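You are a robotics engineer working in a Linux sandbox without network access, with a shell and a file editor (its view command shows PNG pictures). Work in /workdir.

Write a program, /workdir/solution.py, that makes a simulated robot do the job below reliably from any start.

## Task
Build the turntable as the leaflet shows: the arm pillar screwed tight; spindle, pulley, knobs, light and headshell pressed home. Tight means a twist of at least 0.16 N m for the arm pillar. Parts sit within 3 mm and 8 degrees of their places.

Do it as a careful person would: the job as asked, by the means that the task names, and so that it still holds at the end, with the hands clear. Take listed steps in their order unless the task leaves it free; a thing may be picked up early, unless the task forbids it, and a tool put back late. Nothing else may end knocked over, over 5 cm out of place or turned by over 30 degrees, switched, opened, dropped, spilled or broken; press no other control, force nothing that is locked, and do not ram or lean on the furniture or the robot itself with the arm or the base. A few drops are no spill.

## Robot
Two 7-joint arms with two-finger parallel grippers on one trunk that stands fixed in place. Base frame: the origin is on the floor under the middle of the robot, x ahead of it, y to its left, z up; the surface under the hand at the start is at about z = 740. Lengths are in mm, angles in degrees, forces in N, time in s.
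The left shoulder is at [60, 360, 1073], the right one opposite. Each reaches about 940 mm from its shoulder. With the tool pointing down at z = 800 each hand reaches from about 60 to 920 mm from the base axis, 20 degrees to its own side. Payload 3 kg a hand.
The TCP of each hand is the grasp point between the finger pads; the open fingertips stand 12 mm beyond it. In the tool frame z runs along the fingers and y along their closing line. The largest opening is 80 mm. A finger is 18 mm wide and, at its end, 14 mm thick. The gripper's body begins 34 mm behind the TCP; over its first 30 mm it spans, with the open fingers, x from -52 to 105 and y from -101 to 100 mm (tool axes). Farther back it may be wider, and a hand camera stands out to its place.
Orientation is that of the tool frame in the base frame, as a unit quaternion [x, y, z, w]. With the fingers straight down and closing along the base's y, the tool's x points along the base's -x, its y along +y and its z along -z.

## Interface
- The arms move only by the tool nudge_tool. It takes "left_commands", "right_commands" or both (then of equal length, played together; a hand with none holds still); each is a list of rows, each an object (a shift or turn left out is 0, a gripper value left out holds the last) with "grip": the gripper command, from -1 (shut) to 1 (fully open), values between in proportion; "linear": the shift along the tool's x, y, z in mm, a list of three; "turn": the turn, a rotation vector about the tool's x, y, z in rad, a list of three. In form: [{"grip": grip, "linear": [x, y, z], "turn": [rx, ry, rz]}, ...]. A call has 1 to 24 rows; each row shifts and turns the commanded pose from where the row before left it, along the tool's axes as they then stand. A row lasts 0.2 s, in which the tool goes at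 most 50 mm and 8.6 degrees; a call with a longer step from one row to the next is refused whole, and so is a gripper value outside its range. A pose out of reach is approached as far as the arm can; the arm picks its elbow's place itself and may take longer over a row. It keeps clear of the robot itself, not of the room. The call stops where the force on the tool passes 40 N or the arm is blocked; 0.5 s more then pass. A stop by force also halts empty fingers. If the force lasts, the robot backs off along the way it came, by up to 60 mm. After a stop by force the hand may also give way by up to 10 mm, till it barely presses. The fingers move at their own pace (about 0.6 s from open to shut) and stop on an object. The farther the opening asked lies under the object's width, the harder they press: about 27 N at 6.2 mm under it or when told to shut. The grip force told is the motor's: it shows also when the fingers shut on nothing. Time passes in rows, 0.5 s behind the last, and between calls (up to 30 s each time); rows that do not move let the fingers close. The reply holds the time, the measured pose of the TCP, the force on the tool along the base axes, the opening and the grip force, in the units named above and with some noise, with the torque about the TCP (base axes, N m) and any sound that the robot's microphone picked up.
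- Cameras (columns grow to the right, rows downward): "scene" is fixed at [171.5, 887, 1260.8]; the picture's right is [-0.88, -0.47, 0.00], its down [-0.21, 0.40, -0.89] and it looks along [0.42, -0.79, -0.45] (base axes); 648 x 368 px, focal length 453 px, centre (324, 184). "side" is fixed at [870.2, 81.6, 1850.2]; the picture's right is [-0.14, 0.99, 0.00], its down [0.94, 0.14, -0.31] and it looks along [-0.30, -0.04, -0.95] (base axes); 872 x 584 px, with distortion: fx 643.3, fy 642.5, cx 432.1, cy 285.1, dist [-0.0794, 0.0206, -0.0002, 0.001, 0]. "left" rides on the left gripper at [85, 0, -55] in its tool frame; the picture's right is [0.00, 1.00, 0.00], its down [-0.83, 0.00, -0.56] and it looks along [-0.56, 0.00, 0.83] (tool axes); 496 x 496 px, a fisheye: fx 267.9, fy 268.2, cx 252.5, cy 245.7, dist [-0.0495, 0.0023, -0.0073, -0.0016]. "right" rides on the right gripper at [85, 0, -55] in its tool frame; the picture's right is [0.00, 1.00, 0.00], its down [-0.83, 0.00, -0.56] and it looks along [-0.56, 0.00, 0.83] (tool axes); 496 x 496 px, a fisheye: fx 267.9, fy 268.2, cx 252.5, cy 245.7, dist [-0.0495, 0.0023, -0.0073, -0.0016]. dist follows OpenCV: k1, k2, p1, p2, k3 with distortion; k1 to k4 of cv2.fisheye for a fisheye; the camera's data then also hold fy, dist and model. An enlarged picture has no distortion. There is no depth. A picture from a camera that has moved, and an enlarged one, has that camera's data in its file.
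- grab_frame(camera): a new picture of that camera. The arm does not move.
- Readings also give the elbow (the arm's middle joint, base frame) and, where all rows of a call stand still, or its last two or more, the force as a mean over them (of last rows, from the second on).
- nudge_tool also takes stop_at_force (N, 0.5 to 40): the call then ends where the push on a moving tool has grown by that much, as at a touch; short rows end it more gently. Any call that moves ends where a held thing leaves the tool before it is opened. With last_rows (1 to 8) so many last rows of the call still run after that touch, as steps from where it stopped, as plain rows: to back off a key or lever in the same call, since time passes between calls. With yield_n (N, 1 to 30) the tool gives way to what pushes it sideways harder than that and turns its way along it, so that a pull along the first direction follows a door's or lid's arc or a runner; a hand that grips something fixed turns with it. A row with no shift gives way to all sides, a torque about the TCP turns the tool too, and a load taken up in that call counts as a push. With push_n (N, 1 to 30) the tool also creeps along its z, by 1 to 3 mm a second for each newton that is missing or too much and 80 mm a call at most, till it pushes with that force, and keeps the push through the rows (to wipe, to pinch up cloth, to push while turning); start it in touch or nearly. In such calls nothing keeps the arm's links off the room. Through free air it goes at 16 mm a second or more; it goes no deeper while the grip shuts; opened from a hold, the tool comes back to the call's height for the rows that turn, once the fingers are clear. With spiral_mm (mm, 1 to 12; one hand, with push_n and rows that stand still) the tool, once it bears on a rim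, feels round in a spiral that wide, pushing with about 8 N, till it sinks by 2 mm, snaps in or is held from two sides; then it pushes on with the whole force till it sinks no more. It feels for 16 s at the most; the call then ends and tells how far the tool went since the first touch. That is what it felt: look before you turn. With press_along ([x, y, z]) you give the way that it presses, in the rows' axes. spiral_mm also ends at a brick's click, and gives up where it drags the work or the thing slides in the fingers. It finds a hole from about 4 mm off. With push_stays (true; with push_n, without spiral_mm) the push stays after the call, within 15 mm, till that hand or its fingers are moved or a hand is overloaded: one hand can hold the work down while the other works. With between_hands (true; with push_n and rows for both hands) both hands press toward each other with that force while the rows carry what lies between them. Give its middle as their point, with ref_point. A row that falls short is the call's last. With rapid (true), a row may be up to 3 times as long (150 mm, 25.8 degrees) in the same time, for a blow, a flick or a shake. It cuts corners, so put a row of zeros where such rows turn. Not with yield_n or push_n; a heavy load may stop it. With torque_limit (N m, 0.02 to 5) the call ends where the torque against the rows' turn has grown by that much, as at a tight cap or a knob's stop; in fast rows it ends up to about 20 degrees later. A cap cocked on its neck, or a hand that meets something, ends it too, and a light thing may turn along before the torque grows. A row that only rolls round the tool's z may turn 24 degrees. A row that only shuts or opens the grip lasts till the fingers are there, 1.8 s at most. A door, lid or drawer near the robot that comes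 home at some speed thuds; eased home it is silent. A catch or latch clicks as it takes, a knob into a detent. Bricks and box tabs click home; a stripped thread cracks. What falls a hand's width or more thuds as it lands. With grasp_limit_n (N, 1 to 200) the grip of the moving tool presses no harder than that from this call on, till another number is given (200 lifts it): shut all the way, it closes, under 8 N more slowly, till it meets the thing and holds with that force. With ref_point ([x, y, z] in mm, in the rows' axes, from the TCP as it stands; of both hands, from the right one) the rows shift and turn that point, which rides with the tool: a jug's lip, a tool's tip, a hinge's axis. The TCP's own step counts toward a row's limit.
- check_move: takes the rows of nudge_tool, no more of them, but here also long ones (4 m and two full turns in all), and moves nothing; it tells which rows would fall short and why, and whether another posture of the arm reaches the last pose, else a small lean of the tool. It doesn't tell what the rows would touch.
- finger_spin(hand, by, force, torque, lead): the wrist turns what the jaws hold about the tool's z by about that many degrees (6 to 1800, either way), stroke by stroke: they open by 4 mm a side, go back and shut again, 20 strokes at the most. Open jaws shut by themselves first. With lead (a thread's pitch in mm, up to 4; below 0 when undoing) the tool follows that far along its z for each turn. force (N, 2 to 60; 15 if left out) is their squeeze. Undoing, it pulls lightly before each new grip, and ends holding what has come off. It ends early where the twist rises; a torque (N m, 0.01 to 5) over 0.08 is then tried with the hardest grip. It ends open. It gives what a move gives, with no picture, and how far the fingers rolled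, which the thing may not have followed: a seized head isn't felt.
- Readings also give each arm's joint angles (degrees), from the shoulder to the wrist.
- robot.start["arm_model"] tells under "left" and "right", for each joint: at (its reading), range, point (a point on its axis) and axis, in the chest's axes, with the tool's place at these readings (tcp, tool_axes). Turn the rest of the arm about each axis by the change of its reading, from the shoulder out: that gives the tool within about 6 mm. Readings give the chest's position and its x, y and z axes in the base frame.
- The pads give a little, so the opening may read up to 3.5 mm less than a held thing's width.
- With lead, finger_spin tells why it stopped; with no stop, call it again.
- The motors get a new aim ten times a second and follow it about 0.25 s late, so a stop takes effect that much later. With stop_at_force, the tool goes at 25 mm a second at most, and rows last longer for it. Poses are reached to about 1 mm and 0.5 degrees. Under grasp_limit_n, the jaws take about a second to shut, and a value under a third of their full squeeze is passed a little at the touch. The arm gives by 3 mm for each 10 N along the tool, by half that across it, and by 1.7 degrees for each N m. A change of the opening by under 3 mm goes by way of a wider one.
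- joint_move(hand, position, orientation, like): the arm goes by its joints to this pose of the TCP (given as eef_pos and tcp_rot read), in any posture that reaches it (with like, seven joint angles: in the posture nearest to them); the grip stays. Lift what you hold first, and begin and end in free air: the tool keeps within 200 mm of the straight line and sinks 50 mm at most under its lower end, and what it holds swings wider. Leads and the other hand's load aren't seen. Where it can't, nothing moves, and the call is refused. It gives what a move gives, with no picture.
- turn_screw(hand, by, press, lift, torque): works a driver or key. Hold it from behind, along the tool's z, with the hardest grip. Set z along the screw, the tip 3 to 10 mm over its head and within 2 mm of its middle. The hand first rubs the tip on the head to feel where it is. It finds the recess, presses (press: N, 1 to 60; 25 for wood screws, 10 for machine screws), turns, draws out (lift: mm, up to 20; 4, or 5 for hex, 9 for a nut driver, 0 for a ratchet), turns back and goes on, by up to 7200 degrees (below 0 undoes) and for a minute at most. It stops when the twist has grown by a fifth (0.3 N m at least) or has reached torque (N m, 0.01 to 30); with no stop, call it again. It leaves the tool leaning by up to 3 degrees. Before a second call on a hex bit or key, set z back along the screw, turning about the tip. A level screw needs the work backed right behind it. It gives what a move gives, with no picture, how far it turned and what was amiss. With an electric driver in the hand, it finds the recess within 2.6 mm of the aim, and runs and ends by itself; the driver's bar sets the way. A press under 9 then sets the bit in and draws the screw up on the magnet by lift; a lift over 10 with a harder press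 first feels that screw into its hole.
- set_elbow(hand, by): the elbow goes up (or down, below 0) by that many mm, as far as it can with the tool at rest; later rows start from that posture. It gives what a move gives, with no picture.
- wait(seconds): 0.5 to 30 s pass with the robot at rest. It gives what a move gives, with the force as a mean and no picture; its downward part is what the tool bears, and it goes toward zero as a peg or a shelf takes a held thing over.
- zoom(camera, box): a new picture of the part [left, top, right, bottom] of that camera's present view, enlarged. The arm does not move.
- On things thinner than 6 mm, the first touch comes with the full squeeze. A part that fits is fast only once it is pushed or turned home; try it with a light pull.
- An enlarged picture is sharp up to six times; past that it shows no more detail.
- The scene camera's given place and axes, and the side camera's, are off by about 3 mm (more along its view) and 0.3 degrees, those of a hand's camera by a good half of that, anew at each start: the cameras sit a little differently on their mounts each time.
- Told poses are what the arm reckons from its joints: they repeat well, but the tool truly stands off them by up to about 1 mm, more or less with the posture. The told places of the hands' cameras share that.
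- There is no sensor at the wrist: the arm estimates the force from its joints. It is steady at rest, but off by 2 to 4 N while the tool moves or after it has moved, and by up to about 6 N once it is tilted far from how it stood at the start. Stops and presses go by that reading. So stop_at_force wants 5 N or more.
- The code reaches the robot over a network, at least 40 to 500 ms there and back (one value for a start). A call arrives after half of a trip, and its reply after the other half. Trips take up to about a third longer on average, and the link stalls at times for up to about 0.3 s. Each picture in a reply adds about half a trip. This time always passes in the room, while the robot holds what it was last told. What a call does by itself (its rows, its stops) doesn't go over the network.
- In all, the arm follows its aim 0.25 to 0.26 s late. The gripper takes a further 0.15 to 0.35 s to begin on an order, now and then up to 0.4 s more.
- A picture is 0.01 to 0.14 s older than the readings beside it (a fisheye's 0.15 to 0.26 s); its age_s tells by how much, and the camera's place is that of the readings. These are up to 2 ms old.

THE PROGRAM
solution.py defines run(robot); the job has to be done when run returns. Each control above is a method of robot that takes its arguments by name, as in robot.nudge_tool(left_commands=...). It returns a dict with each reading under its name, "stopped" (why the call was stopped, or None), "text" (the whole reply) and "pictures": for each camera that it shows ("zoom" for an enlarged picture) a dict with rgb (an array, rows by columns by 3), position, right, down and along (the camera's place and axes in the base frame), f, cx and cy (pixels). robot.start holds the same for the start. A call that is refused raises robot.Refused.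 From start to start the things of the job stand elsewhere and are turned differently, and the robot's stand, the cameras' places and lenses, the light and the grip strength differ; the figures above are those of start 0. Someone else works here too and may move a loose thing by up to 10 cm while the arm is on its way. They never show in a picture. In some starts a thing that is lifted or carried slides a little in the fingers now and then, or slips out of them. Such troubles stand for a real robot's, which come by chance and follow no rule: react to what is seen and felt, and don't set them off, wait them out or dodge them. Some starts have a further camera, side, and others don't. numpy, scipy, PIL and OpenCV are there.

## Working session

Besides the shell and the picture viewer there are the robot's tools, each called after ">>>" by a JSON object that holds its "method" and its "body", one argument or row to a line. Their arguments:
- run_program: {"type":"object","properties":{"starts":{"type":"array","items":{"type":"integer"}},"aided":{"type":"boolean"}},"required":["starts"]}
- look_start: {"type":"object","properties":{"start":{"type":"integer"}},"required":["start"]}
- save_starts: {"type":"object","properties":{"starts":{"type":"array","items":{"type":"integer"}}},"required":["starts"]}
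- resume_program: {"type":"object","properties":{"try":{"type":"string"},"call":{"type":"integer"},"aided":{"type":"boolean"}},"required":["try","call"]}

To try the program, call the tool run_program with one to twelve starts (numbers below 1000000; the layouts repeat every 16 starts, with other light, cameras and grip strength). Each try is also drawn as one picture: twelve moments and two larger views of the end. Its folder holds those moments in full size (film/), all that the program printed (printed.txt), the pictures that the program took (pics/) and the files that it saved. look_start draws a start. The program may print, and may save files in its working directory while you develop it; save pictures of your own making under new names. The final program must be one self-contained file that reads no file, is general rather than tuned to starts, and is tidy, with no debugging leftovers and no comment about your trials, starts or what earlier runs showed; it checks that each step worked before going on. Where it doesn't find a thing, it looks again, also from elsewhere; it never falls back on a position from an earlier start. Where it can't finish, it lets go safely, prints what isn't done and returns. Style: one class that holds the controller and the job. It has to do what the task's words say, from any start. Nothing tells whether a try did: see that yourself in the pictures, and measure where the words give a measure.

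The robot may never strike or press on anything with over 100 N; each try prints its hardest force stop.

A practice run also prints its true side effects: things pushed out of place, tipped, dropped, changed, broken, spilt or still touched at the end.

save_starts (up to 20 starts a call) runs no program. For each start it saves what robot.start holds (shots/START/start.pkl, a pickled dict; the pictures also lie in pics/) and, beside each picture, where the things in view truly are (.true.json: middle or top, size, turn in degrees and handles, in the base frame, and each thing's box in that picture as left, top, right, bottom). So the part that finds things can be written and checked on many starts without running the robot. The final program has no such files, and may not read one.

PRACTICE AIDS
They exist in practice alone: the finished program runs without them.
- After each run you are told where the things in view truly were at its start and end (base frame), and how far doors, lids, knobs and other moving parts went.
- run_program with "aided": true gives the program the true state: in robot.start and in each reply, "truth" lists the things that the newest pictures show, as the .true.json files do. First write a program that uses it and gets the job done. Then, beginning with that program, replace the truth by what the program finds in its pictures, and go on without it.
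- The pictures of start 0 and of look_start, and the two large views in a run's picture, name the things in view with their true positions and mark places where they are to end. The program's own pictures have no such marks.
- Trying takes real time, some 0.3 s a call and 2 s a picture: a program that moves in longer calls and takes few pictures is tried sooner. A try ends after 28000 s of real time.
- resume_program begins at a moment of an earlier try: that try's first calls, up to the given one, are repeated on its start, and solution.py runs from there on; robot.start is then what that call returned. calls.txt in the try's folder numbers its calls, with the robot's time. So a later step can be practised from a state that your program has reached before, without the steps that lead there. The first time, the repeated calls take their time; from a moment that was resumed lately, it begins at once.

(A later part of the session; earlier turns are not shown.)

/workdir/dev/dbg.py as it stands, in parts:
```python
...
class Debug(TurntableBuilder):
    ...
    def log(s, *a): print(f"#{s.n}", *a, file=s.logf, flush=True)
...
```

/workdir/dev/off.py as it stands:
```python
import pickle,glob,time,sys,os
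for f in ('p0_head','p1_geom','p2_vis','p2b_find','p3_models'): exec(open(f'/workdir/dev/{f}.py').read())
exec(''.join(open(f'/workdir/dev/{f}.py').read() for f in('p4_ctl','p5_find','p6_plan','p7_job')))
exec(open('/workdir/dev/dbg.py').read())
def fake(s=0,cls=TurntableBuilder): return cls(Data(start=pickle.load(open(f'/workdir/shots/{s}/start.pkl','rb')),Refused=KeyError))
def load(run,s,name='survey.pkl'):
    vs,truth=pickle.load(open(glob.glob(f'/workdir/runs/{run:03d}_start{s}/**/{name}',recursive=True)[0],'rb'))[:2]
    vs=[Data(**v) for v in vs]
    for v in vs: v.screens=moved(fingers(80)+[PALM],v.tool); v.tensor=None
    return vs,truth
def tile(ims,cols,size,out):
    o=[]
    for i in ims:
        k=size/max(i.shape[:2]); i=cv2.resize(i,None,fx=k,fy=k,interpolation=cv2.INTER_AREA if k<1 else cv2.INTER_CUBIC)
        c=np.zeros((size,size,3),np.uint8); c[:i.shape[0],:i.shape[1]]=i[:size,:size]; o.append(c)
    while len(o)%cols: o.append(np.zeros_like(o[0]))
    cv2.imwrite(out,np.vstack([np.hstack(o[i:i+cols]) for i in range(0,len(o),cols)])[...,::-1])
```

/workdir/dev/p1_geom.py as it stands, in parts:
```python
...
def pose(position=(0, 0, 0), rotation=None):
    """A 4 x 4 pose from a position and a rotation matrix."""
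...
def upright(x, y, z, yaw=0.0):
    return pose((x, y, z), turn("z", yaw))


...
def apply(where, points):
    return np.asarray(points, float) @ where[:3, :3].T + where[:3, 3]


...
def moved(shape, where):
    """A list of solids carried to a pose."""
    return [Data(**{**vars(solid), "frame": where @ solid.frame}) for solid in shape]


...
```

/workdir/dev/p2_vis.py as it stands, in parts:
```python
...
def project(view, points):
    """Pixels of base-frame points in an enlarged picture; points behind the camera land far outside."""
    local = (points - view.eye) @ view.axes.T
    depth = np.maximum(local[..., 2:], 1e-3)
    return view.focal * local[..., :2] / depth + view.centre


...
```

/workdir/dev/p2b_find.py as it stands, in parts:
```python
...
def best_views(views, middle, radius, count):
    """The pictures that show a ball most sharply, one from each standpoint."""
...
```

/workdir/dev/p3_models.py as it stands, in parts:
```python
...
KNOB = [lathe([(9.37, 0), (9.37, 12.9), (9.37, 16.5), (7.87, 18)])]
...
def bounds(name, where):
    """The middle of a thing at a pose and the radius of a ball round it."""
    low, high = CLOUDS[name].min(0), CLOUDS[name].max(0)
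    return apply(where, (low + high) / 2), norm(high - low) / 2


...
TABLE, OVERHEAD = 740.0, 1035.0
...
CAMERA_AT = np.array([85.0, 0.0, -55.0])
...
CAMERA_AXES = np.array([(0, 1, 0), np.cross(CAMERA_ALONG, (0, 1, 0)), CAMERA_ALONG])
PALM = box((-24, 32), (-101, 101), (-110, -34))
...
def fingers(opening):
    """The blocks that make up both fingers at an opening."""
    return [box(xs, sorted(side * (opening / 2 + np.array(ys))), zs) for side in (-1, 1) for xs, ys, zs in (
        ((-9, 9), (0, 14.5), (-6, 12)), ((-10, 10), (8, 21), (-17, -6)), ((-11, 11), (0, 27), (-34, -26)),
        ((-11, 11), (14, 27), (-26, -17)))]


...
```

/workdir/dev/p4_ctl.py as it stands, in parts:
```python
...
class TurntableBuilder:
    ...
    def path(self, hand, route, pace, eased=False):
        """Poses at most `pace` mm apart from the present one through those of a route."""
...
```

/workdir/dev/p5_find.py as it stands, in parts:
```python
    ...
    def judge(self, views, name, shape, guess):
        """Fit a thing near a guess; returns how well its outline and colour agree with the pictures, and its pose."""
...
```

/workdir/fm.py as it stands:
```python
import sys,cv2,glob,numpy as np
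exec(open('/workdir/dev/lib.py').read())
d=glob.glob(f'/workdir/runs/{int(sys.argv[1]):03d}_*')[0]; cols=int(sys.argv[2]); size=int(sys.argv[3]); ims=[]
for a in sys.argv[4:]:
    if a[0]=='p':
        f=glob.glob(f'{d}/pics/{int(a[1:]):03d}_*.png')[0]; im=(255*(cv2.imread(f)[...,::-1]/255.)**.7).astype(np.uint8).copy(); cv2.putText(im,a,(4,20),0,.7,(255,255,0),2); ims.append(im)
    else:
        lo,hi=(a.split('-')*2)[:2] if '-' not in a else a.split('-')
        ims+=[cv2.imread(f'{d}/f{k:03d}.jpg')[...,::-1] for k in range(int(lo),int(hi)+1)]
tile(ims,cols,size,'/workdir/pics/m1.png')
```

```bash
cd /workdir; for s in 0 4; do echo == $s; grep -v "plinth wide\|INSTALL.*True" runs/017_start$s/log.txt | sed -n '/INSTALL arm pillar/,$p' | grep -v "f[0-9]* [arpthc][a-z ]*: \(0.[5-9]\)" | cut -c1-200; done
```

```text
== 0
#303 INSTALL arm pillar held=False sim 449 real 712
#303   plan right cost 1.6 final True [26.0, 0.0, -0.0] [60.0, -0.0, -0.0] [0.0, 0.0, 20.0] [824.0, -266.0, 739.0] [647.0, 61.0, 784.0]
#323   f56 plinth near: 0.37 at [534.6, 91.3, 784.1] d [0.6, 0.1, -0.0] rot [-0.0, 0.0, 0.0] err [-0.4, -1.7, 0.1] tilt 0
#338   advance 16.1:0 14.6:-0 13.1:-1 11.8:-1 10.2:-1 9.7:2 9.7:4 9.9:8 10.0:2 grip 29.2 27.1
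#339   nudge_tool stopped=stopped in row 2 (right hand): it sank and bears again, or is held from two sides; the commanded pose is now the measured one heard=None  [28.9, 29.2]
#339   SPIRAL [[0.6, 2.6, -7.1]]
#344   advance 2.4:0 2.4:2 2.5:6 2.5:8 2.5:4 grip 29.2 27.4
#345   finger_spin stopped=None heard=None 1040.0 [28.9, 45.1]
#346   finger_spin stopped=the twist at the wrist rose to the torque asked for heard=None 184.0 [28.9, 45.1]
#350   f58 seated arm pillar: 0.67 at [646.8, 60.0, 783.2] d [-0.2, 0.3, -0.8] rot [-0.3, -0.1, -0.0] err [0.8, -1.0, -0.8] tilt 0
#350 INSTALL arm rest held=False sim 629 real 914
#350   plan right cost 0.9 final True [5.0, -0.0, -0.0] [44.0, -0.0, 0.0] [0.0, 0.0, 41.0] [638.0, -160.0, 747.0] [592.0, 8.0, 772.0]
#364   f62 held arm rest: 0.48 at [639.4, -159.0, 747.0] d [-0.3, 0.1, -0.0] rot [0.1, -0.0, 0.1] err [3.4, -1.0, -1.0] tilt 0
#390   advance 17.2:0 15.8:1 14.2:2 12.8:1 11.4:2 10.1:3 9.3:3 7.3:3 5.0:2 4.6:4 2.2:4 1.2:3 -0.1:4 -0.8:6 -0.8:8 -0.8:3 grip 7.8 27.0
#393   f66 seated arm rest: 0.56 at [592.9, 8.0, 771.3] d [-0.3, 0.3, -0.7] rot [-0.2, 0.1, -0.3] err [0.9, -0.0, -0.7] tilt 0
#393 INSTALL platter held=False sim 689 real 991
#393   plan left cost 1.0 final True [-22.0, 0.0, 0.0] [-44.0, 0.0, -0.0] [0.0, 0.0, 37.5] [484.0, 367.0, 740.0] [514.0, 127.0, 787.0]
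#414   f72 plinth near: 0.18 at [535.3, 90.6, 784.2] d [-0.4, -0.0, 0.0] rot [0.0, -0.0, 0.0] err [0.3, -2.4, 0.2] tilt 0
#444   advance 57.9:0 56.2:-0 55.0:1 53.4:1 51.9:1 50.3:1 48.5:1 44.7:1 40.8:2 36.6:-0 32.8:-1 28.7:-1 24.8:-2 20.3:-0 16.4:-2 12.6:-0 8.5:-0 4.5:0 3.5:0 1.4:0 0.9:2 0.8:6 0.8:8 0.8:3 grip 36.3 26.8
#447   f74 seated platter: 0.87 at [513.8, 126.6, 787.7] d [-0.2, 0.0, 0.5] rot [0.5, 1.0, 0.0] err [0.8, 0.6, 1.7] tilt 1
#447 INSTALL record weight held=False sim 772 real 1091
#447   plan right cost 22.2 final True [50.0, 30.0, 0.0] [51.0, 30.0, -0.0] [0.0, 0.0, 22.4] [903.0, -219.0, 739.0] [514.0, 125.0, 827.0]
#468   f80 plinth near: 0.39 at [535.6, 90.7, 784.0] d [0.2, -0.5, -0.0] rot [-0.0, 0.0, 0.0] err [0.6, -2.3, 0.0] tilt 0
#488   advance 18.5:0 16.8:1 15.4:1 14.0:2 12.4:2 11.0:2 9.5:1 5.3:2 3.9:2 2.2:2 0.9:2 0.5:5 0.4:7 0.4:1 grip 31.4 27.5
#491   f82 seated record weight: 0.57 at [513.6, 124.4, 826.9] d [-0.3, 0.2, -0.2] rot [-0.3, 0.5, -0.0] err [0.6, -0.6, -0.1] tilt 1
#491 INSTALL tonearm held=False sim 848 real 1179
#491   plan right cost 0.9 final True [2.0, -0.0, -0.0] [44.0, -0.0, 0.0] [0.0, 0.0, 15.0] [679.0, -218.0, 760.0] [647.0, 59.0, 818.0]
#531   advance 23.2:0 22.0:0 20.6:-1 19.4:-1 17.9:-0 15.9:-0 14.8:1 10.2:1 6.6:2 5.1:1 4.1:2 2.1:2 0.8:2 -0.2:4 -0.5:5 -0.5:7 -0.5:11 -0.5:3 grip 22.9 26.9
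#534   f90 seated tonearm: 0.69 at [647.4, 59.8, 817.1] d [-0.3, -0.3, 0.1] rot [-0.4, -0.4, 0.3] err [1.5, -0.4, -0.9] tilt 90
#534 INSTALL headshell held=False sim 910 real 1255
#534   plan right cost 0.9 final True [-2.0, 0.0, 0.0] [44.0, -0.0, 0.0] [0.0, -5.0, 15.5] [468.0, -279.0, 740.0] [561.0, -23.0, 817.0]
#553   f96 plinth near: 0.36 at [536.4, 91.3, 784.0] d [0.1, 0.3, 0.0] rot [-0.0, -0.0, 0.0] err [1.4, -1.7, 0.0] tilt 0
#570   nudge_tool stopped=None heard=snap  [47.4, 17.0]
#571   advance 14.2:0 12.6:1 11.4:0 10.0:1 8.3:1 6.7:2 5.6:3 4.5:5 3.9:6 1.8:7 0.1:7 0.8:-1 grip 17.0 26.7
#574   f98 seated headshell: 0.59 at [560.1, -24.3, 817.2] d [0.4, 0.1, 0.0] rot [0.1, 0.2, -0.8] err [1.1, -1.3, 0.2] tilt 90
#574 INSTALL counterweight held=False sim 967 real 1337
#574   plan right cost 5.5 final True [9.0, 0.0, -0.0] [44.0, -0.0, -0.0] [0.0, 0.0, 17.0] [654.0, -281.0, 739.0] [668.0, 79.0, 821.0]
#614   advance 29.7:0 28.8:1 27.1:1 25.8:1 24.6:2 23.2:2 21.5:2 17.1:2 12.7:2 9.7:2 5.0:1 4.1:1 2.2:2 1.3:1 -0.7:1 grip 21.8 26.6
#617   f106 seated counterweight: 0.91 at [665.3, 77.6, 820.0] d [0.1, 0.8, -0.9] rot [0.3, -0.0, 0.2] err [1.3, -0.4, -1.0] tilt 90
== 4
#349 INSTALL arm pillar held=False sim 569 real 887
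#349   plan left cost 0.8 final True [-62.0, -0.0, -0.0] [-42.0, -0.0, -0.0] [0.0, 0.0, 20.0] [517.0, -69.0, 740.0] [465.0, 188.0, 784.0]
#364   f55 held arm pillar: 0.47 at [516.8, -70.2, 741.0] d [-0.1, -0.1, 0.1] rot [-0.1, -0.1, -0.0] err [-0.2, -1.2, 1.0] tilt 0
#383   advance 16.8:0 15.3:-0 13.9:0 12.7:-0 10.5:-0 9.6:1 7.7:0 3.5:-0 3.5:4 3.5:10 3.5:-3 grip 29.0 31.8
#384   finger_spin stopped=None heard=None 1120.0 [45.6, 18.2]
#385   finger_spin stopped=the twist at the wrist rose to the torque asked for heard=None 566.0 [44.3, 18.2]
#389   f59 seated arm pillar: 0.77 at [464.5, 187.5, 783.9] d [0.2, -0.1, -0.1] rot [-0.2, 0.0, 0.0] err [0.5, -0.5, -0.1] tilt 0
#389 INSTALL arm rest held=False sim 760 real 1110
#389   plan right cost 1.4 final True [-16.0, -0.0, 0.0] [66.0, 0.0, -0.0] [0.0, 0.0, 41.0] [744.0, -29.0, 746.0] [495.0, 256.0, 772.0]
#394   f60 arm rest: 0.49 at [744.1, -27.8, 746.1] d [0.1, -0.0, 0.0] rot [-0.1, 0.0, -1.1] err [1.1, 1.2, -1.9] tilt 0
#406   f63 held arm rest: 0.45 at [746.2, -27.4, 745.9] d [-1.2, -0.1, -0.0] rot [0.0, 0.3, -0.7] err [3.2, 0.6, -2.1] tilt 0
#432   advance 17.8:0 16.2:0 14.3:1 13.4:2 11.8:2 10.3:4 9.1:5 6.7:3 6.5:3 5.2:3 3.4:4 2.3:4 0.4:5 -0.8:5 -0.8:8 -0.7:3 grip 7.5 31.6
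#435   f67 seated arm rest: 0.54 at [495.3, 258.5, 771.7] d [-0.1, -0.4, -0.3] rot [0.2, 0.2, 0.2] err [1.3, 1.5, -0.3] tilt 0
#435 INSTALL platter held=False sim 832 real 1194
#435   plan left cost 1.0 final True [-6.0, 0.0, 0.0] [-42.0, 0.0, -0.0] [0.0, 0.0, 37.5] [606.0, 481.0, 741.0] [612.0, 177.0, 787.0]
#486   advance 57.9:0 56.8:1 55.1:0 53.4:0 51.8:1 50.7:1 48.9:1 45.0:0 41.2:0 36.7:-0 32.6:1 29.3:2 25.0:0 20.7:1 17.2:1 13.0:1 9.3:1 5.3:0 3.8:0 2.0:1 0.6:1 -0.4:3 -0.4:8 -0.4:3 grip 35.5 32.2
#489   f75 seated platter: 0.96 at [612.5, 176.9, 787.0] d [-0.3, -0.1, -0.1] rot [-0.1, 0.1, -0.0] err [-0.5, -0.1, 1.0] tilt 1
#489 INSTALL record weight held=False sim 916 real 1301
#489   plan right cost 1.2 final True [26.0, 0.0, -0.0] [62.0, -0.0, 0.0] [0.0, 0.0, 19.5] [680.0, -265.0, 739.0] [612.0, 177.0, 827.0]
#493   f76 record weight: 0.32 at [681.2, -264.1, 739.2] d [0.3, 0.1, 0.0] rot [-0.0, -0.0, -0.0] err [1.2, 0.9, -0.8] tilt 0
#495   f77 record weight: 0.34 at [681.2, -264.1, 739.3] d [0.1, -0.0, 0.1] rot [-0.0, -0.0, 0.0] err [1.2, 0.9, -0.7] tilt 0
#503   f78 record weight: 0.32 at [681.5, -263.8, 739.3] d [-0.2, -0.2, 0.1] rot [-0.0, 0.0, -0.0] err [1.5, 1.2, -0.7] tilt 0
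#505   f79 held record weight: 0.42 at [680.8, -263.4, 739.3] d [0.5, -0.0, -0.0] rot [0.0, 0.2, -0.0] err [0.8, 1.6, -0.7] tilt 0
#531   advance 17.9:0 16.1:1 14.6:0 13.4:2 11.8:1 10.4:1 8.7:2 5.3:1 3.5:1 1.8:-1 0.5:0 0.1:2 -0.0:5 -0.0:6 -0.0:10 -0.0:6 grip 31.0 31.6
#534   f83 seated record weight: 0.59 at [613.0, 178.1, 827.4] d [0.1, 0.1, 0.3] rot [0.1, -0.1, 0.0] err [-0.0, 1.1, 0.4] tilt 0
#534 INSTALL tonearm held=False sim 988 real 1398
#534   plan right cost 2.3 final True [167.0, 0.0, -0.0] [66.0, -0.0, -0.0] [0.0, 0.0, 15.0] [770.0, -96.0, 758.0] [465.0, 190.0, 818.0]
#576   advance 22.9:0 21.9:0 20.2:0 18.6:0 17.2:-0 15.8:0 14.7:1 10.0:-1 6.7:-0 4.4:-0 3.4:1 2.1:2 1.5:4 0.8:4 0.3:6 -0.4:8 0.1:3 grip 21.8 32.3
#579   f91 seated tonearm: 0.77 at [464.4, 189.0, 818.8] d [0.2, 0.9, 1.7] rot [0.4, -0.0, 0.2] err [-0.2, 0.9, 0.8] tilt 90
#579 INSTALL headshell held=False sim 1054 real 1510
#579   plan left cost 3.8 final True [-16.0, 5.0, -0.0] [-114.0, 5.0, 0.0] [0.0, -5.0, 16.2] [599.0, -214.0, 741.0] [514.0, 299.0, 817.0]
#617   advance 13.9:0 11.9:1 11.0:1 9.3:2 8.0:2 6.4:3 5.5:5 4.6:6 3.8:7 3.9:2 grip 17.1 31.6
#618   nudge_tool stopped=stopped in row 2 (left hand): it sank and bears again, or is held from two sides; the commanded pose is now the measured one heard=snap  [17.1, 33.8]
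#618   SPIRAL [[-1.7, -3.1, 0.0]]
#622   advance 0.1:0 0.0:2 0.0:6 0.0:1 grip 17.1 31.7
#625   f99 seated headshell: 0.70 at [512.8, 295.7, 817.1] d [0.1, -0.0, -0.2] rot [-0.4, -0.2, 0.0] err [-0.2, -1.3, 0.1] tilt 90
#625 INSTALL counterweight held=False sim 1130 real 1640
#625   plan right cost 0.9 final True [8.0, -0.0, -0.0] [66.0, 0.0, 0.0] [0.0, 0.0, 14.0] [592.0, -127.0, 739.0] [453.0, 161.0, 821.0]
#667   advance 30.1:0 28.5:1 27.1:1 25.1:1 24.0:1 22.2:0 21.4:1 17.1:2 12.8:1 9.2:2 5.1:1 4.0:1 2.0:2 0.5:2 -0.3:3 0.7:2 grip 21.8 31.8
#670   f107 seated counterweight: 0.79 at [453.0, 162.7, 821.3] d [0.1, 0.3, 0.2] rot [0.6, 0.4, 0.3] err [-0.0, 0.7, 0.3] tilt 90
```

```bash
cd /workdir; tail -22 runs/017_start6/moves.txt; echo; awk '$(NF-1)>5 || $NF>3' runs/017_start*/moves.txt | head; echo; tail -14 runs/017_start2/moves.txt; grep -v " f[0-9]* " runs/017_start4/log.txt | head -40 | cut -c1-200; tail -5 runs/017_start6/log.txt
```

```text
left [676.0, 355.0, 1035.0] [0.0, -25.0, 0.0] 46 652 [-134.0, -76.0, 82.0, 72.0, 66.0, 124.0, -34.0] 0.6 0.0
left [380.0, 541.0, 1035.0] [-0.0, -0.0, -0.0] 15 328 [-110.0, -82.0, 63.0, 147.0, 62.0, 97.0, -81.0] 0.8 0.3
right [427.0, -405.0, 1034.0] [-0.0, -25.0, -0.0] 38 421 [-2.0, -13.0, -3.0, 136.0, -3.0, 82.0, -4.0] 0.6 0.3
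right [428.0, -174.0, 1036.0] [-0.0, -25.0, 0.0] 73 450 [10.0, -7.0, 12.0, 130.0, 11.0, 81.0, 18.0] 1.7 0.3
right [677.0, -175.0, 1034.0] [-0.0, -25.0, 0.0] 63 674 [9.0, 37.0, 8.0, 68.0, 2.0, 99.0, 17.0] 0.5 0.3
right [782.0, -174.0, 1036.0] [0.0, 0.0, -0.0] 59 679 [11.0, 40.0, 6.0, 66.0, -4.0, 75.0, 16.0] 1.2 0.5
right [782.0, -405.0, 1035.0] [-0.0, 0.0, -0.0] 42 656 [-5.0, 34.0, 2.0, 75.0, -1.0, 71.0, -3.0] 0.5 0.3
right [677.0, -405.0, 1035.0] [0.0, -25.0, 0.0] 40 654 [-5.0, 32.0, 2.0, 76.0, -2.0, 97.0, -3.0] 0.2 0.4
right [380.0, -539.0, 1035.0] [0.0, -0.0, -0.0] 16 326 [-18.0, -30.0, -11.0, 154.0, -7.0, 56.0, -24.0] 0.7 0.3
left [322.0, 450.0, 1035.0] [-0.0, -25.0, -0.0] 25 337 [-94.0, -82.0, 64.0, 148.0, 40.0, 106.0, -70.0] 0.6 0.2
left [323.0, 179.0, 1033.0] [0.0, -25.0, 0.0] 80 361 [-59.0, -80.0, 64.0, 140.0, 52.0, 121.0, -27.0] 2.1 0.3
left [572.0, 181.0, 1036.0] [-0.0, -25.0, -0.0] 65 576 [-102.0, -68.0, 84.0, 95.0, 58.0, 117.0, -22.0] 1.0 0.2
left [677.0, 181.0, 1035.0] [-0.0, -0.0, 0.0] 61 581 [-104.0, -72.0, 83.0, 94.0, 71.0, 96.0, -20.0] 1.0 0.3
left [676.0, 449.0, 1034.0] [0.0, 0.0, -0.0] 37 560 [-124.0, -70.0, 83.0, 100.0, 69.0, 93.0, -46.0] 1.7 0.3
left [676.0, 717.0, 1035.0] [0.0, 0.0, -0.0] 15 646 [-164.0, -69.0, 91.0, 75.0, 70.0, 94.0, -59.0] 33.2 0.3
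left [371.0, 401.0, 1035.0] [-0.0, -25.0, 0.0] 37 372 [-92.0, -82.0, 66.0, 140.0, 44.0, 112.0, -62.0] 1.3 0.3
left [372.0, 130.0, 1036.0] [-0.0, -25.0, -0.0] 83 420 [-67.0, -82.0, 68.0, 128.0, 60.0, 125.0, -23.0] 0.9 0.1
left [622.0, 130.0, 1034.0] [-0.0, -25.0, -0.0] 68 636 [-112.0, -72.0, 85.0, 77.0, 68.0, 123.0, -14.0] 1.2 0.1
left [727.0, 130.0, 1035.0] [0.0, -0.0, 0.0] 64 642 [-114.0, -76.0, 82.0, 76.0, 78.0, 100.0, -12.0] 0.5 0.3
left [727.0, 401.0, 1034.0] [0.0, -0.0, -0.0] 42 605 [-129.0, -75.0, 82.0, 88.0, 76.0, 99.0, -38.0] 1.1 0.2
left [727.0, 668.0, 1035.0] [0.0, 0.0, 0.0] 20 668 [-164.0, -72.0, 91.0, 66.0, 73.0, 96.0, -51.0] 32.0 0.3
left [380.0, 540.0, 1035.0] [-0.0, 0.0, -0.0] 15 327 [-108.0, -79.0, 62.0, 148.0, 61.0, 95.0, -80.0] 0.5 0.2

left [677.0, 717.0, 1034.0] [-0.0, 0.0, -0.0] 15 646 [-164.0, -69.0, 91.0, 74.0, 70.0, 94.0, -59.0] 33.3 0.4
right [375.0, -114.0, 889.0] [58.0, -0.0, -0.0] 25 314 [25.0, -5.0, 13.0, 156.0, 2.0, 29.0, -21.0] 284.5 2.8
left [677.0, 717.0, 1034.0] [0.0, -0.0, 0.0] 15 648 [-164.0, -69.0, 91.0, 74.0, 70.0, 94.0, -59.0] 33.4 0.2
left [727.0, 666.0, 1034.0] [0.0, -0.0, -0.0] 20 668 [-164.0, -73.0, 89.0, 66.0, 74.0, 98.0, -51.0] 33.7 0.2
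left [676.0, 717.0, 1035.0] [0.0, 0.0, -0.0] 15 646 [-164.0, -69.0, 91.0, 75.0, 70.0, 94.0, -59.0] 33.2 0.3
left [727.0, 668.0, 1035.0] [0.0, 0.0, 0.0] 20 668 [-164.0, -72.0, 91.0, 66.0, 73.0, 96.0, -51.0] 32.0 0.3

right [426.0, -405.0, 1035.0] [0.0, -25.0, 0.0] 38 420 [-33.0, -14.0, 26.0, 136.0, 2.0, 82.0, -10.0] 0.7 0.1
right [426.0, -174.0, 1034.0] [0.0, -25.0, 0.0] 73 448 [-22.0, -10.0, 42.0, 130.0, 15.0, 82.0, 14.0] 1.1 0.1
right [677.0, -175.0, 1036.0] [0.0, -25.0, 0.0] 63 675 [-9.0, 42.0, 37.0, 67.0, -13.0, 101.0, 25.0] 1.4 0.1
right [782.0, -174.0, 1035.0] [0.0, 0.0, -0.0] 59 678 [-7.0, 44.0, 35.0, 65.0, -24.0, 77.0, 25.0] 0.8 0.3
right [782.0, -405.0, 1034.0] [0.0, 0.0, -0.0] 41 656 [-27.0, 38.0, 34.0, 75.0, -21.0, 73.0, 7.0] 0.9 0.3
right [677.0, -406.0, 1036.0] [-0.0, -25.0, 0.0] 41 654 [-27.0, 36.0, 32.0, 76.0, -16.0, 99.0, 6.0] 1.0 0.2
right [380.0, -540.0, 1036.0] [-0.0, -0.0, -0.0] 16 327 [-47.0, -31.0, 18.0, 154.0, 11.0, 57.0, -38.0] 1.3 0.4
left [322.0, 450.0, 1035.0] [-0.0, -25.0, -0.0] 25 337 [-70.0, -48.0, 50.0, 151.0, 20.0, 88.0, -43.0] 0.2 0.1
left [323.0, 181.0, 1035.0] [-0.0, -25.0, -0.0] 80 361 [-48.0, -60.0, 62.0, 142.0, 45.0, 106.0, -15.0] 1.0 0.1
left [572.0, 180.0, 1035.0] [-0.0, -25.0, -0.0] 66 577 [-102.0, -49.0, 97.0, 97.0, 44.0, 104.0, -13.0] 0.4 0.1
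left [678.0, 180.0, 1036.0] [0.0, 0.0, 0.0] 61 581 [-104.0, -54.0, 96.0, 96.0, 54.0, 82.0, -14.0] 0.8 0.3
left [677.0, 451.0, 1035.0] [-0.0, -0.0, 0.0] 37 562 [-124.0, -50.0, 96.0, 101.0, 51.0, 78.0, -39.0] 0.6 0.2
left [677.0, 717.0, 1034.0] [-0.0, 0.0, -0.0] 15 646 [-164.0, -69.0, 91.0, 74.0, 70.0, 94.0, -59.0] 33.3 0.4
left [381.0, 538.0, 1035.0] [0.0, -0.0, 0.0] 16 327 [-107.0, -78.0, 62.0, 148.0, 60.0, 94.0, -78.0] 2.1 0.4
#49 SURVEY 112s [[911.0, 181.0], [914.0, 921.0]] missing [] off []
#49 INSTALL motor pulley held=False sim 63 real 190
#49   plan left cost 2.9 final True [-46.0, -0.0, 0.0] [-2.0, 0.0, 0.0] [0.0, 0.0, 13.5] [781.0, 78.0, 740.0] [643.0, 136.0, 783.0]
#66 INSTALL motor pulley held=True sim 117 real 228
#84   nudge_tool stopped=None heard=snap  [15.2, 80.0]
#87   advance 16.9:0 15.2:-0 13.7:1 12.6:-0 10.6:0 9.4:0 8.1:1 4.2:2 2.8:1 1.0:2 -0.1:3 -0.1:4 -0.1:7 -0.1:2 grip 15.2 32.0
#90 INSTALL idler wheel held=False sim 152 real 285
#90   plan left cost 1.1 final True [2.0, 0.0, 0.0] [-114.0, -0.0, -0.0] [0.0, 0.0, 13.5] [810.0, 311.0, 742.0] [619.0, 119.0, 784.0]
#105 INSTALL idler wheel held=True sim 170 real 311
#122   advance 19.4:0 18.0:0 17.0:-0 15.4:0 14.7:3 14.7:9 14.7:2 grip 39.0 32.3
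#123   nudge_tool stopped=stopped in row 2 (left hand): it sank and bears again, or is held from two sides; the commanded pose is now the measured one heard=None  [39.0, 80.0]
#123   SPIRAL [[-0.3, 3.3, -13.8]]
#127   advance 1.0:0 1.0:3 1.0:8 1.0:1 grip 39.0 32.0
#130 INSTALL spindle held=False sim 212 real 385
#130   plan right cost 54.2 final True [-166.0, -50.0, -0.0] [150.0, -50.0, -0.0] [0.0, 3.8, 62.2] [921.0, -84.0, 739.0] [613.0, 175.0, 768.0]
#145 INSTALL spindle held=True sim 241 real 421
#174   nudge_tool stopped=None heard=snap  [49.0, 6.4]
#175   advance 20.9:0 19.4:-0 18.1:0 16.4:1 15.2:1 13.4:1 12.7:4 12.2:5 12.1:8 8.3:6 6.1:3 5.1:4 4.5:6 4.1:8 3.6:10 2.8:11 2.6:12 2.0:14 -1.5:10 -1.5:5 grip 6.2 32.0
#178 INSTALL stylus light held=False sim 290 real 512
#178   plan left cost 6.1 final True [-54.0, 10.0, 0.0] [-26.0, 10.0, -0.0] [0.0, 0.0, 35.4] [586.0, -262.0, 740.0] [598.0, 291.0, 773.0]
#196 INSTALL stylus light held=True sim 321 real 545
#215   nudge_tool stopped=None heard=snap  [13.3, 18.2]
#216   advance 16.0:0 15.0:1 12.9:1 12.1:0 10.3:1 9.3:1 7.8:1 5.1:6 4.1:7 2.1:6 0.9:7 0.9:1 grip 13.3 31.7
#219 INSTALL pitch knob held=False sim 359 real 602
#219   plan left cost 2.0 final True [-14.0, 0.0, 0.0] [-18.0, -0.0, 0.0] [0.0, 0.0, 14.5] [814.0, 488.0, 739.0] [556.0, 298.0, 784.0]
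#222 SETBACK the pitch knob is not where it was
#262 SURVEY 52s [[912.0, 181.0], [915.0, 922.0]] missing [] off []
#262 INSTALL pitch knob held=False sim 418 real 725
#262   plan left cost 1.4 final True [-6.0, 0.0, 0.0] [-18.0, -0.0, 0.0] [0.0, 0.0, 14.5] [788.0, 553.0, 740.0] [556.0, 300.0, 784.0]
#278 INSTALL pitch knob held=True sim 470 real 758
#300   nudge_tool stopped=None heard=snap  [18.2, 18.2]
#301   advance 16.9:0 15.9:-0 14.2:-0 12.4:1 11.4:0 10.1:2 7.9:0 4.4:1 2.3:0 1.1:1 0.9:3 -0.0:8 -0.0:-0 grip 18.2 32.2
#304 INSTALL volume knob held=False sim 509 real 814
#304   plan left cost 5.2 final True [-30.0, 5.0, -0.0] [-26.0, 5.0, 0.0] [0.0, 0.0, 15.2] [845.0, 218.0, 741.0] [722.0, 222.0, 784.0]
#319 INSTALL volume knob held=True sim 526 real 831
#346   nudge_tool stopped=None heard=snap  [17.8, 18.2]
#346   advance 17.4:0 15.5:1 13.9:0 12.6:1 12.0:3 11.2:5 10.7:6 6.0:0 5.8:1 4.2:3 2.7:1 1.9:3 1.4:4 1.1:8 1.0:10 0.9:12 0.8:16 0.6:6 grip 17.8 32.1
#349 INSTALL arm pillar held=False sim 569 real 887
#349   plan left cost 0.8 final True [-62.0, -0.0, -0.0] [-42.0, -0.0, -0.0] [0.0, 0.0, 20.0] [517.0, -69.0, 740.0] [465.0, 188.0, 784.0]
#364 INSTALL arm pillar held=True sim 588 real 907
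#510   nudge_tool stopped=stopped in row 10 (right hand): the held thing left the tool; the commanded pose is now the measured one heard=None  [46.9, 0.0]
#511 SETBACK the record weight has slipped from the right hand
#511   hand at [375.4, -113.8, 889.4] [58.2, -0.3, -0.2]
#528 INSTALL record weight held=False sim 885 real 1288
#528 SETBACK the record weight is not to be seen
```

```bash
cd /workdir; cat > dev/o5.py <<'E'
exec(open('/workdir/dev/off.py').read())
vs,truth=load(17,6,'survey1.pkl'); b=fake(6)
b.leaflets=[upright(813,60,TABLE,-90),upright(813,822,TABLE,-90)]; b.place={n:truth[n] for n in('plinth','holder')}
ims=[]
for w in (truth['volume knob'], upright(642,623,TABLE)):
    sc,w=b.judge(vs,'volume knob',KNOB,w); m,r=bounds('volume knob',w); print(sc,w[:3,3])
    for v in best_views(vs,m,r,3):
        u=project(v,m).astype(int); im=cv2.getRectSubPix(v.rgb,(120,120),tuple(map(float,u))); ims.append(im)
tile(ims,3,300,'/workdir/pics/m1.png')
E
python3 dev/o5.py; sed -n '/INSTALL idler/,/INSTALL spindle/p' runs/017_start4/log.txt | cut -c1-200;  sed -n '/INSTALL arm pillar/,/INSTALL arm rest/p' runs/017_start0/log.txt | cut -c1-200; head -2 runs/017_start[04]/log.txt
```

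```text
0.43746985889897805 [907.1706443  315.15627457 740.68939818]
0.3540946160622197 [642.24394752 623.60075873 740.12438799]
#90 INSTALL idler wheel held=False sim 152 real 285
#90   plan left cost 1.1 final True [2.0, 0.0, 0.0] [-114.0, -0.0, -0.0] [0.0, 0.0, 13.5] [810.0, 311.0, 742.0] [619.0, 119.0, 784.0]
#93   f11 idler wheel: 0.59 at [809.5, 309.7, 741.7] d [-0.1, -0.1, 0.1] rot [-0.0, -0.1, 0.0] err [-1.5, -1.3, 1.7] tilt 0
#95   f12 idler wheel: 0.64 at [809.4, 309.7, 741.9] d [-0.1, -0.0, 0.2] rot [-0.0, -0.3, 0.0] err [-1.6, -1.3, 1.9] tilt 0
#103   f13 idler wheel: 0.64 at [808.0, 309.6, 741.8] d [0.0, -0.1, -0.1] rot [-0.0, 0.1, -0.0] err [-3.0, -1.4, 1.8] tilt 0
#105   f14 held idler wheel: 0.49 at [808.8, 310.0, 742.5] d [0.8, 0.1, 0.0] rot [-0.1, -0.1, -0.0] err [-2.2, -1.0, 1.5] tilt 1
#105 INSTALL idler wheel held=True sim 170 real 311
#109   f15 plinth wide: 0.91 at [579.4, 199.1, 784.1] d [-0.3, -1.0, -0.0] rot [-0.0, -0.0, -0.1] err [-0.6, -0.9, 0.1] tilt 0
#109   f16 plinth near: 0.91 at [579.6, 199.0, 784.1] d [0.2, -0.2, -0.0] rot [0.0, -0.0, -0.0] err [-0.4, -1.0, 0.1] tilt 0
#110   f17 held idler wheel: 0.50 at [619.8, 117.5, 839.8] d [-0.0, 0.0, 0.1] rot [-0.1, -0.1, -0.0] err [-0.2, 0.5, 1.8] tilt 1
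#122   advance 19.4:0 18.0:0 17.0:-0 15.4:0 14.7:3 14.7:9 14.7:2 grip 39.0 32.3
#123   nudge_tool stopped=stopped in row 2 (left hand): it sank and bears again, or is held from two sides; the commanded pose is now the measured one heard=None  [39.0, 80.0]
#123   SPIRAL [[-0.3, 3.3, -13.8]]
#127   advance 1.0:0 1.0:3 1.0:8 1.0:1 grip 39.0 32.0
#130   f18 seated idler wheel: 0.51 at [618.6, 117.8, 784.5] d [0.1, -0.3, 0.4] rot [-0.3, 0.1, 0.0] err [-0.4, -1.2, 0.5] tilt 0
#130 INSTALL spindle held=False sim 212 real 385
#303 INSTALL arm pillar held=False sim 449 real 712
#303   plan right cost 1.6 final True [26.0, 0.0, -0.0] [60.0, -0.0, -0.0] [0.0, 0.0, 20.0] [824.0, -266.0, 739.0] [647.0, 61.0, 784.0]
#307   f51 arm pillar: 0.75 at [823.4, -265.5, 738.7] d [-0.1, -0.0, 0.0] rot [0.0, 0.0, 0.0] err [1.4, -0.5, -1.3] tilt 0
#309   f52 arm pillar: 0.61 at [824.1, -265.2, 738.8] d [-0.3, -0.2, 0.1] rot [-0.1, -0.0, -0.0] err [2.1, -0.2, -1.2] tilt 0
#317   f53 arm pillar: 0.63 at [823.5, -265.0, 738.8] d [-0.0, 0.2, -0.0] rot [-0.0, 0.0, -0.0] err [1.5, -0.0, -1.2] tilt 0
#319   f54 held arm pillar: 0.50 at [824.2, -265.6, 738.3] d [0.4, 0.1, -0.0] rot [-0.1, 0.0, -0.0] err [2.2, 0.4, -1.7] tilt 0
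#319 INSTALL arm pillar held=True sim 475 real 734
#323   f55 plinth wide: 0.63 at [533.9, 91.2, 784.1] d [-1.3, -1.3, -0.0] rot [0.0, 0.0, -0.2] err [-1.1, -1.8, 0.1] tilt 0
#323   f56 plinth near: 0.37 at [534.6, 91.3, 784.1] d [0.6, 0.1, -0.0] rot [-0.0, 0.0, 0.0] err [-0.4, -1.7, 0.1] tilt 0
#324   f57 held arm pillar: 0.62 at [646.4, 59.5, 836.3] d [0.2, 0.0, -0.2] rot [-0.0, 2.1, 0.0] err [1.4, 0.5, -1.7] tilt 0
#338   advance 16.1:0 14.6:-0 13.1:-1 11.8:-1 10.2:-1 9.7:2 9.7:4 9.9:8 10.0:2 grip 29.2 27.1
#339   nudge_tool stopped=stopped in row 2 (right hand): it sank and bears again, or is held from two sides; the commanded pose is now the measured one heard=None  [28.9, 29.2]
#339   SPIRAL [[0.6, 2.6, -7.1]]
#344   advance 2.4:0 2.4:2 2.5:6 2.5:8 2.5:4 grip 29.2 27.4
#345   finger_spin stopped=None heard=None 1040.0 [28.9, 45.1]
#346   finger_spin stopped=the twist at the wrist rose to the torque asked for heard=None 184.0 [28.9, 45.1]
#350   f58 seated arm pillar: 0.67 at [646.8, 60.0, 783.2] d [-0.2, 0.3, -0.8] rot [-0.3, -0.1, -0.0] err [0.8, -1.0, -0.8] tilt 0
#350 INSTALL arm rest held=False sim 629 real 914
==> runs/017_start0/log.txt <==
#3   f1 pads: 0.97 at [513.0, 153.9, 1089.0] d [-1.7, -2.5, 1.7] rot [0.0, -0.0, -0.0] 
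#7   f2 pads: 0.97 at [486.2, -201.8, 1023.2] d [-0.3, 1.0, 0.5] rot [0.0, -0.0, -0.0] 

==> runs/017_start4/log.txt <==
#3   f1 pads: 0.96 at [584.0, 337.7, 1058.4] d [2.3, 0.7, -4.3] rot [0.0, -0.0, -0.0] 
#7   f2 pads: 0.97 at [488.2, -190.9, 1003.8] d [2.3, -1.8, -2.6] rot [0.0, 0.0, -0.0] 
```

View /workdir/pics/m1.png

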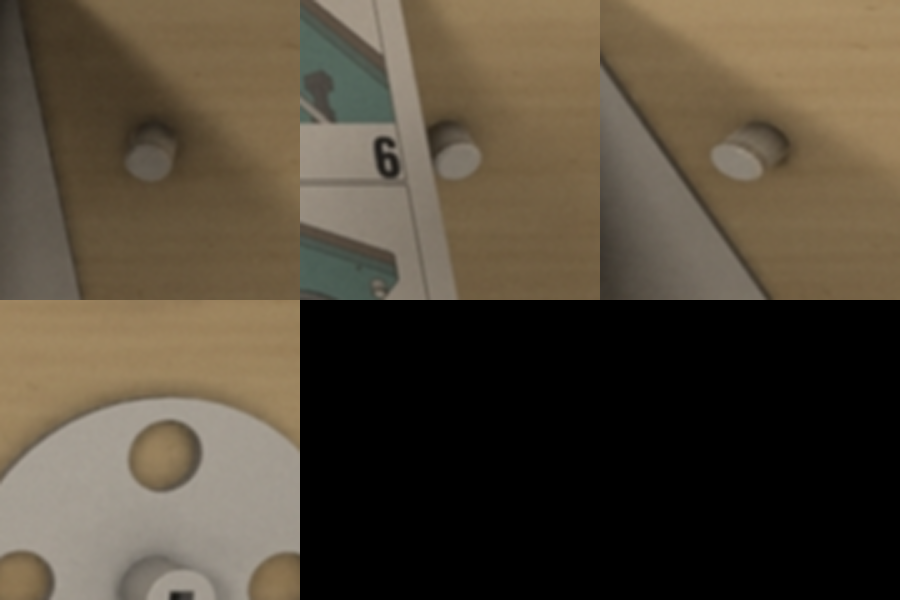

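```bash
cd /workdir; sed -i "s|^d=glob.glob(f'/workdir/runs/{int(sys.argv\[1\]):03d}_\*')\[0\]|a0=sys.argv[1].split(':'); d=glob.glob(f'/workdir/runs/{int(a0[0]):03d}_'+('start'+a0[1] if len(a0)>1 else '*'))[0]|" fm.py; python3 fm.py 17:4 3 520 12 17 16 77 79 60
```

```text
(no output)
```

View /workdir/pics/m1.png

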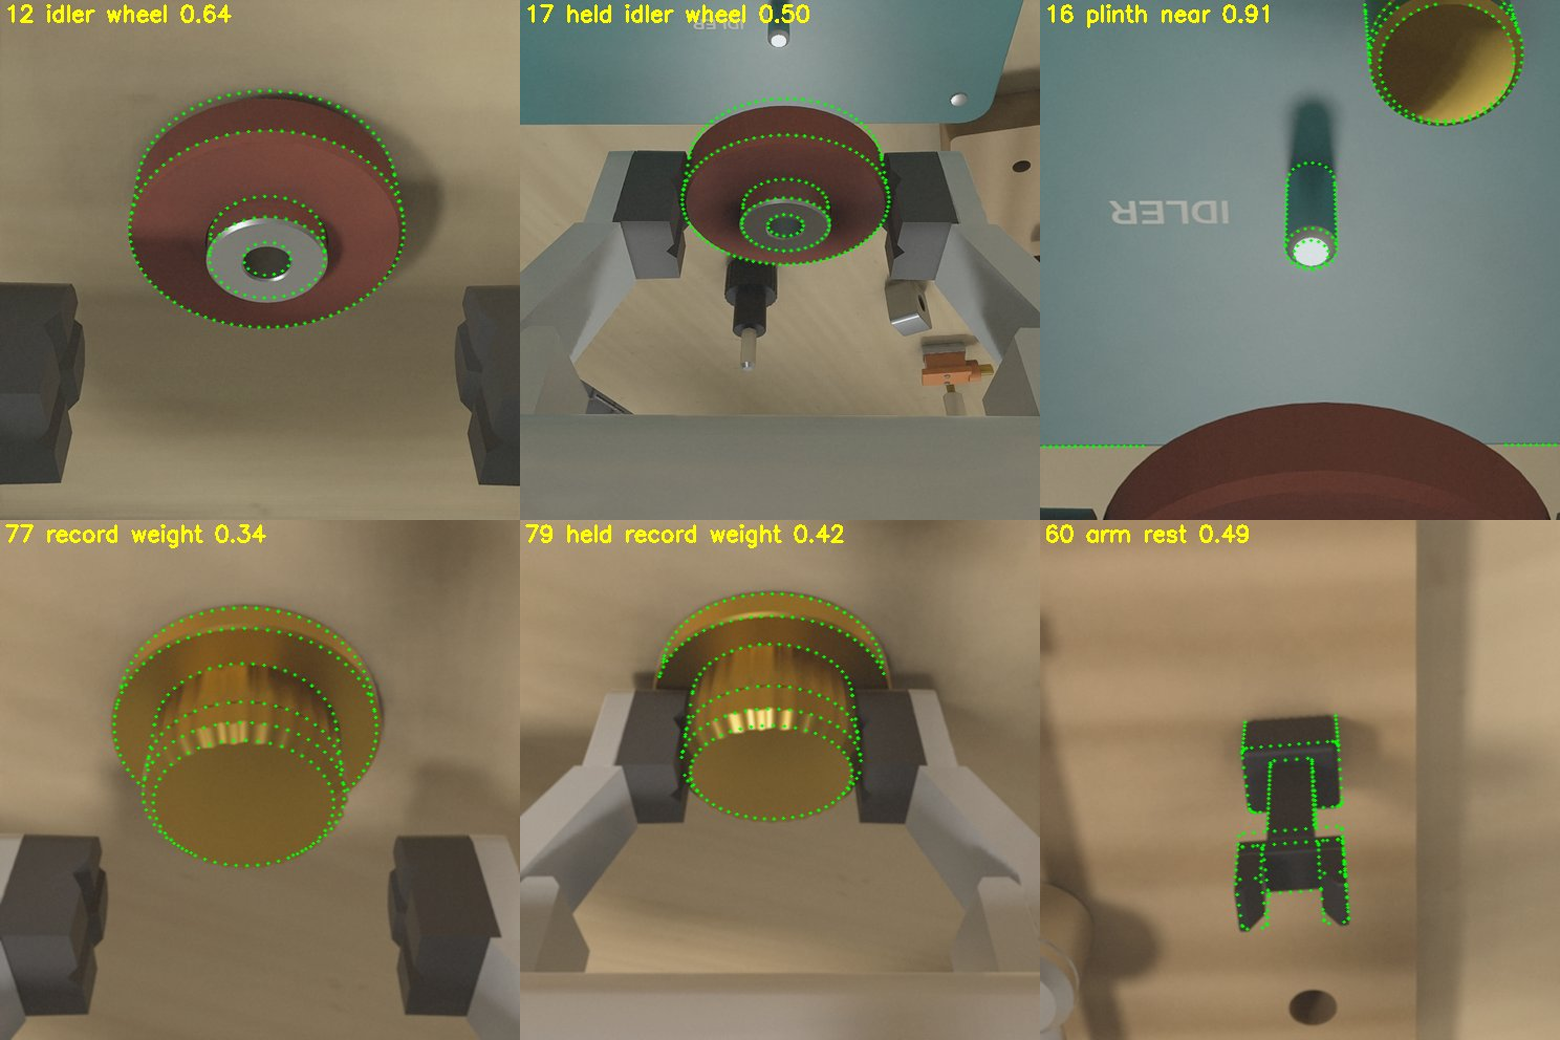

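```bash
cd /workdir; ls dev | tr '\n' ' '; cat runs/017_start4/pics/093_zoom.json 2>/dev/null | head -c 600; ls runs/017_start4/pics | sed -n 60,75p; cat > dev/prof.py <<'E'
import json,re
exec(open('/workdir/dev/off.py').read())
def run_views(run):
    """label -> (view, pose) for all fits of a run"""
    st=pickle.load(open(f'{run}/states.pkl','rb')); ce=pickle.loads(st[min(st)])['camera_error']; out=[]
    for l in open(f'{run}/log.txt'):
        m=re.match(r'#(\d+)\s+f(\d+) ([a-z ]+): ([\d.]+) at (\[.*?\])',l)
        if l.split()[1]=='plan': hand=l.split()[2]
        if m and m[3]!='pads':
            f=f'{run}/pics/{int(m[1]):03d}_zoom'
            if not os.path.exists(f+'.json'): continue
            j=json.load(open(f+'.json')); out.append((m[3],f,j,hand,ce[hand],np.array(eval(m[5]))))
    return out
def mk(f,j,ce,opening=60):
    axes=np.array([j['right'],j['down'],j['along']]); R=Rotation.from_matrix(axes.T@CAMERA_AXES).as_matrix(); tool=pose(j['position']-R@CAMERA_AT,R)
    return Data(rgb=cv2.imread(f+'.png')[...,::-1].copy(),eye=apply(tool,CAMERA_AT+ce),axes=axes,focal=j['f'],centre=np.array([j['cx'],j['cy']]),tensor=None,tool=tool,screens=moved(fingers(opening)+[PALM],tool))
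E
python3 - <<'E'
exec(open('/workdir/dev/prof.py').read())
r=run_views('/workdir/runs/017_start4'); print(len(r)); print(r[10][:3])
E
```

```text
R.pkl base.py camoff.pkl dbg.py ed.py geo.py lib.py mont.py o1.py o2.py o3.py o4.py o5.py off.py p0_head.py p1_geom.py p2_vis.py p2b_find.py p3_models.py p4_ctl.py p5_find.py p5_old.py p6_plan.py p7_job.py p8_run.py plinth_ba.py sv.py sv1.py sv2.py t1.py t10.py t2.py t3.py t4.py t5.py t6.py t7.py t8.py t9.py 054_zoom.png
057_zoom.json
057_zoom.png
058_zoom.json
058_zoom.png
065_zoom.json
065_zoom.png
067_zoom.json
067_zoom.png
076_zoom.json
076_zoom.png
079_zoom.json
079_zoom.png
081_zoom.json
081_zoom.png
082_zoom.json
23
('arm rest', '/workdir/runs/017_start4/pics/404_zoom', {'position': [476.1, 5.0, 815.7], 'right': [0.8818, 0.4716, 0.0068], 'down': [0.386, -0.73, 0.564], 'along': [0.271, -0.4947, -0.8257], 'f': 401.1, 'cx': 247.8, 'cy': -26.2, 'age_s': 0.214})
```

```bash
cd /workdir; python3 - <<'E'
s=open('/workdir/dev/prof.py').read()
s=s.replace("out=[]\n","out=[]\n    zc=[int(l.split()[0]) for l in open(f'{run}/calls.txt') if l.split()[-1]=='zoom']; zp=sorted(glob.glob(f'{run}/pics/*_zoom.json'),key=lambda f:int(os.path.basename(f).split('_')[0])); zm=dict(zip(zc,zp))\n",1)
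s=s.replace("f=f'{run}/pics/{int(m[1]):03d}_zoom'","f=zm.get(int(m[1]),'x.json')[:-5]")
open('/workdir/dev/prof.py','w').write(s)
E
python3 - <<'E'
exec(open('/workdir/dev/prof.py').read())
ims=[]
for s in (0,6):
  r=run_views(f'/workdir/runs/017_start{s}')
  for lab,f,j,h,ce,p in r:
    if lab in('idler wheel',):
        v=mk(f,j,ce); u=project(v,p+(0,0,8)); k=v.focal/norm(v.eye-p)*52
        im=cv2.getRectSubPix(v.rgb,(int(k),int(k)),tuple(map(float,u))); ims.append((255*(im/255.)**.6).astype(np.uint8))
tile(ims,3,520,'/workdir/pics/m1.png')
E
```

```text
(no output)
```

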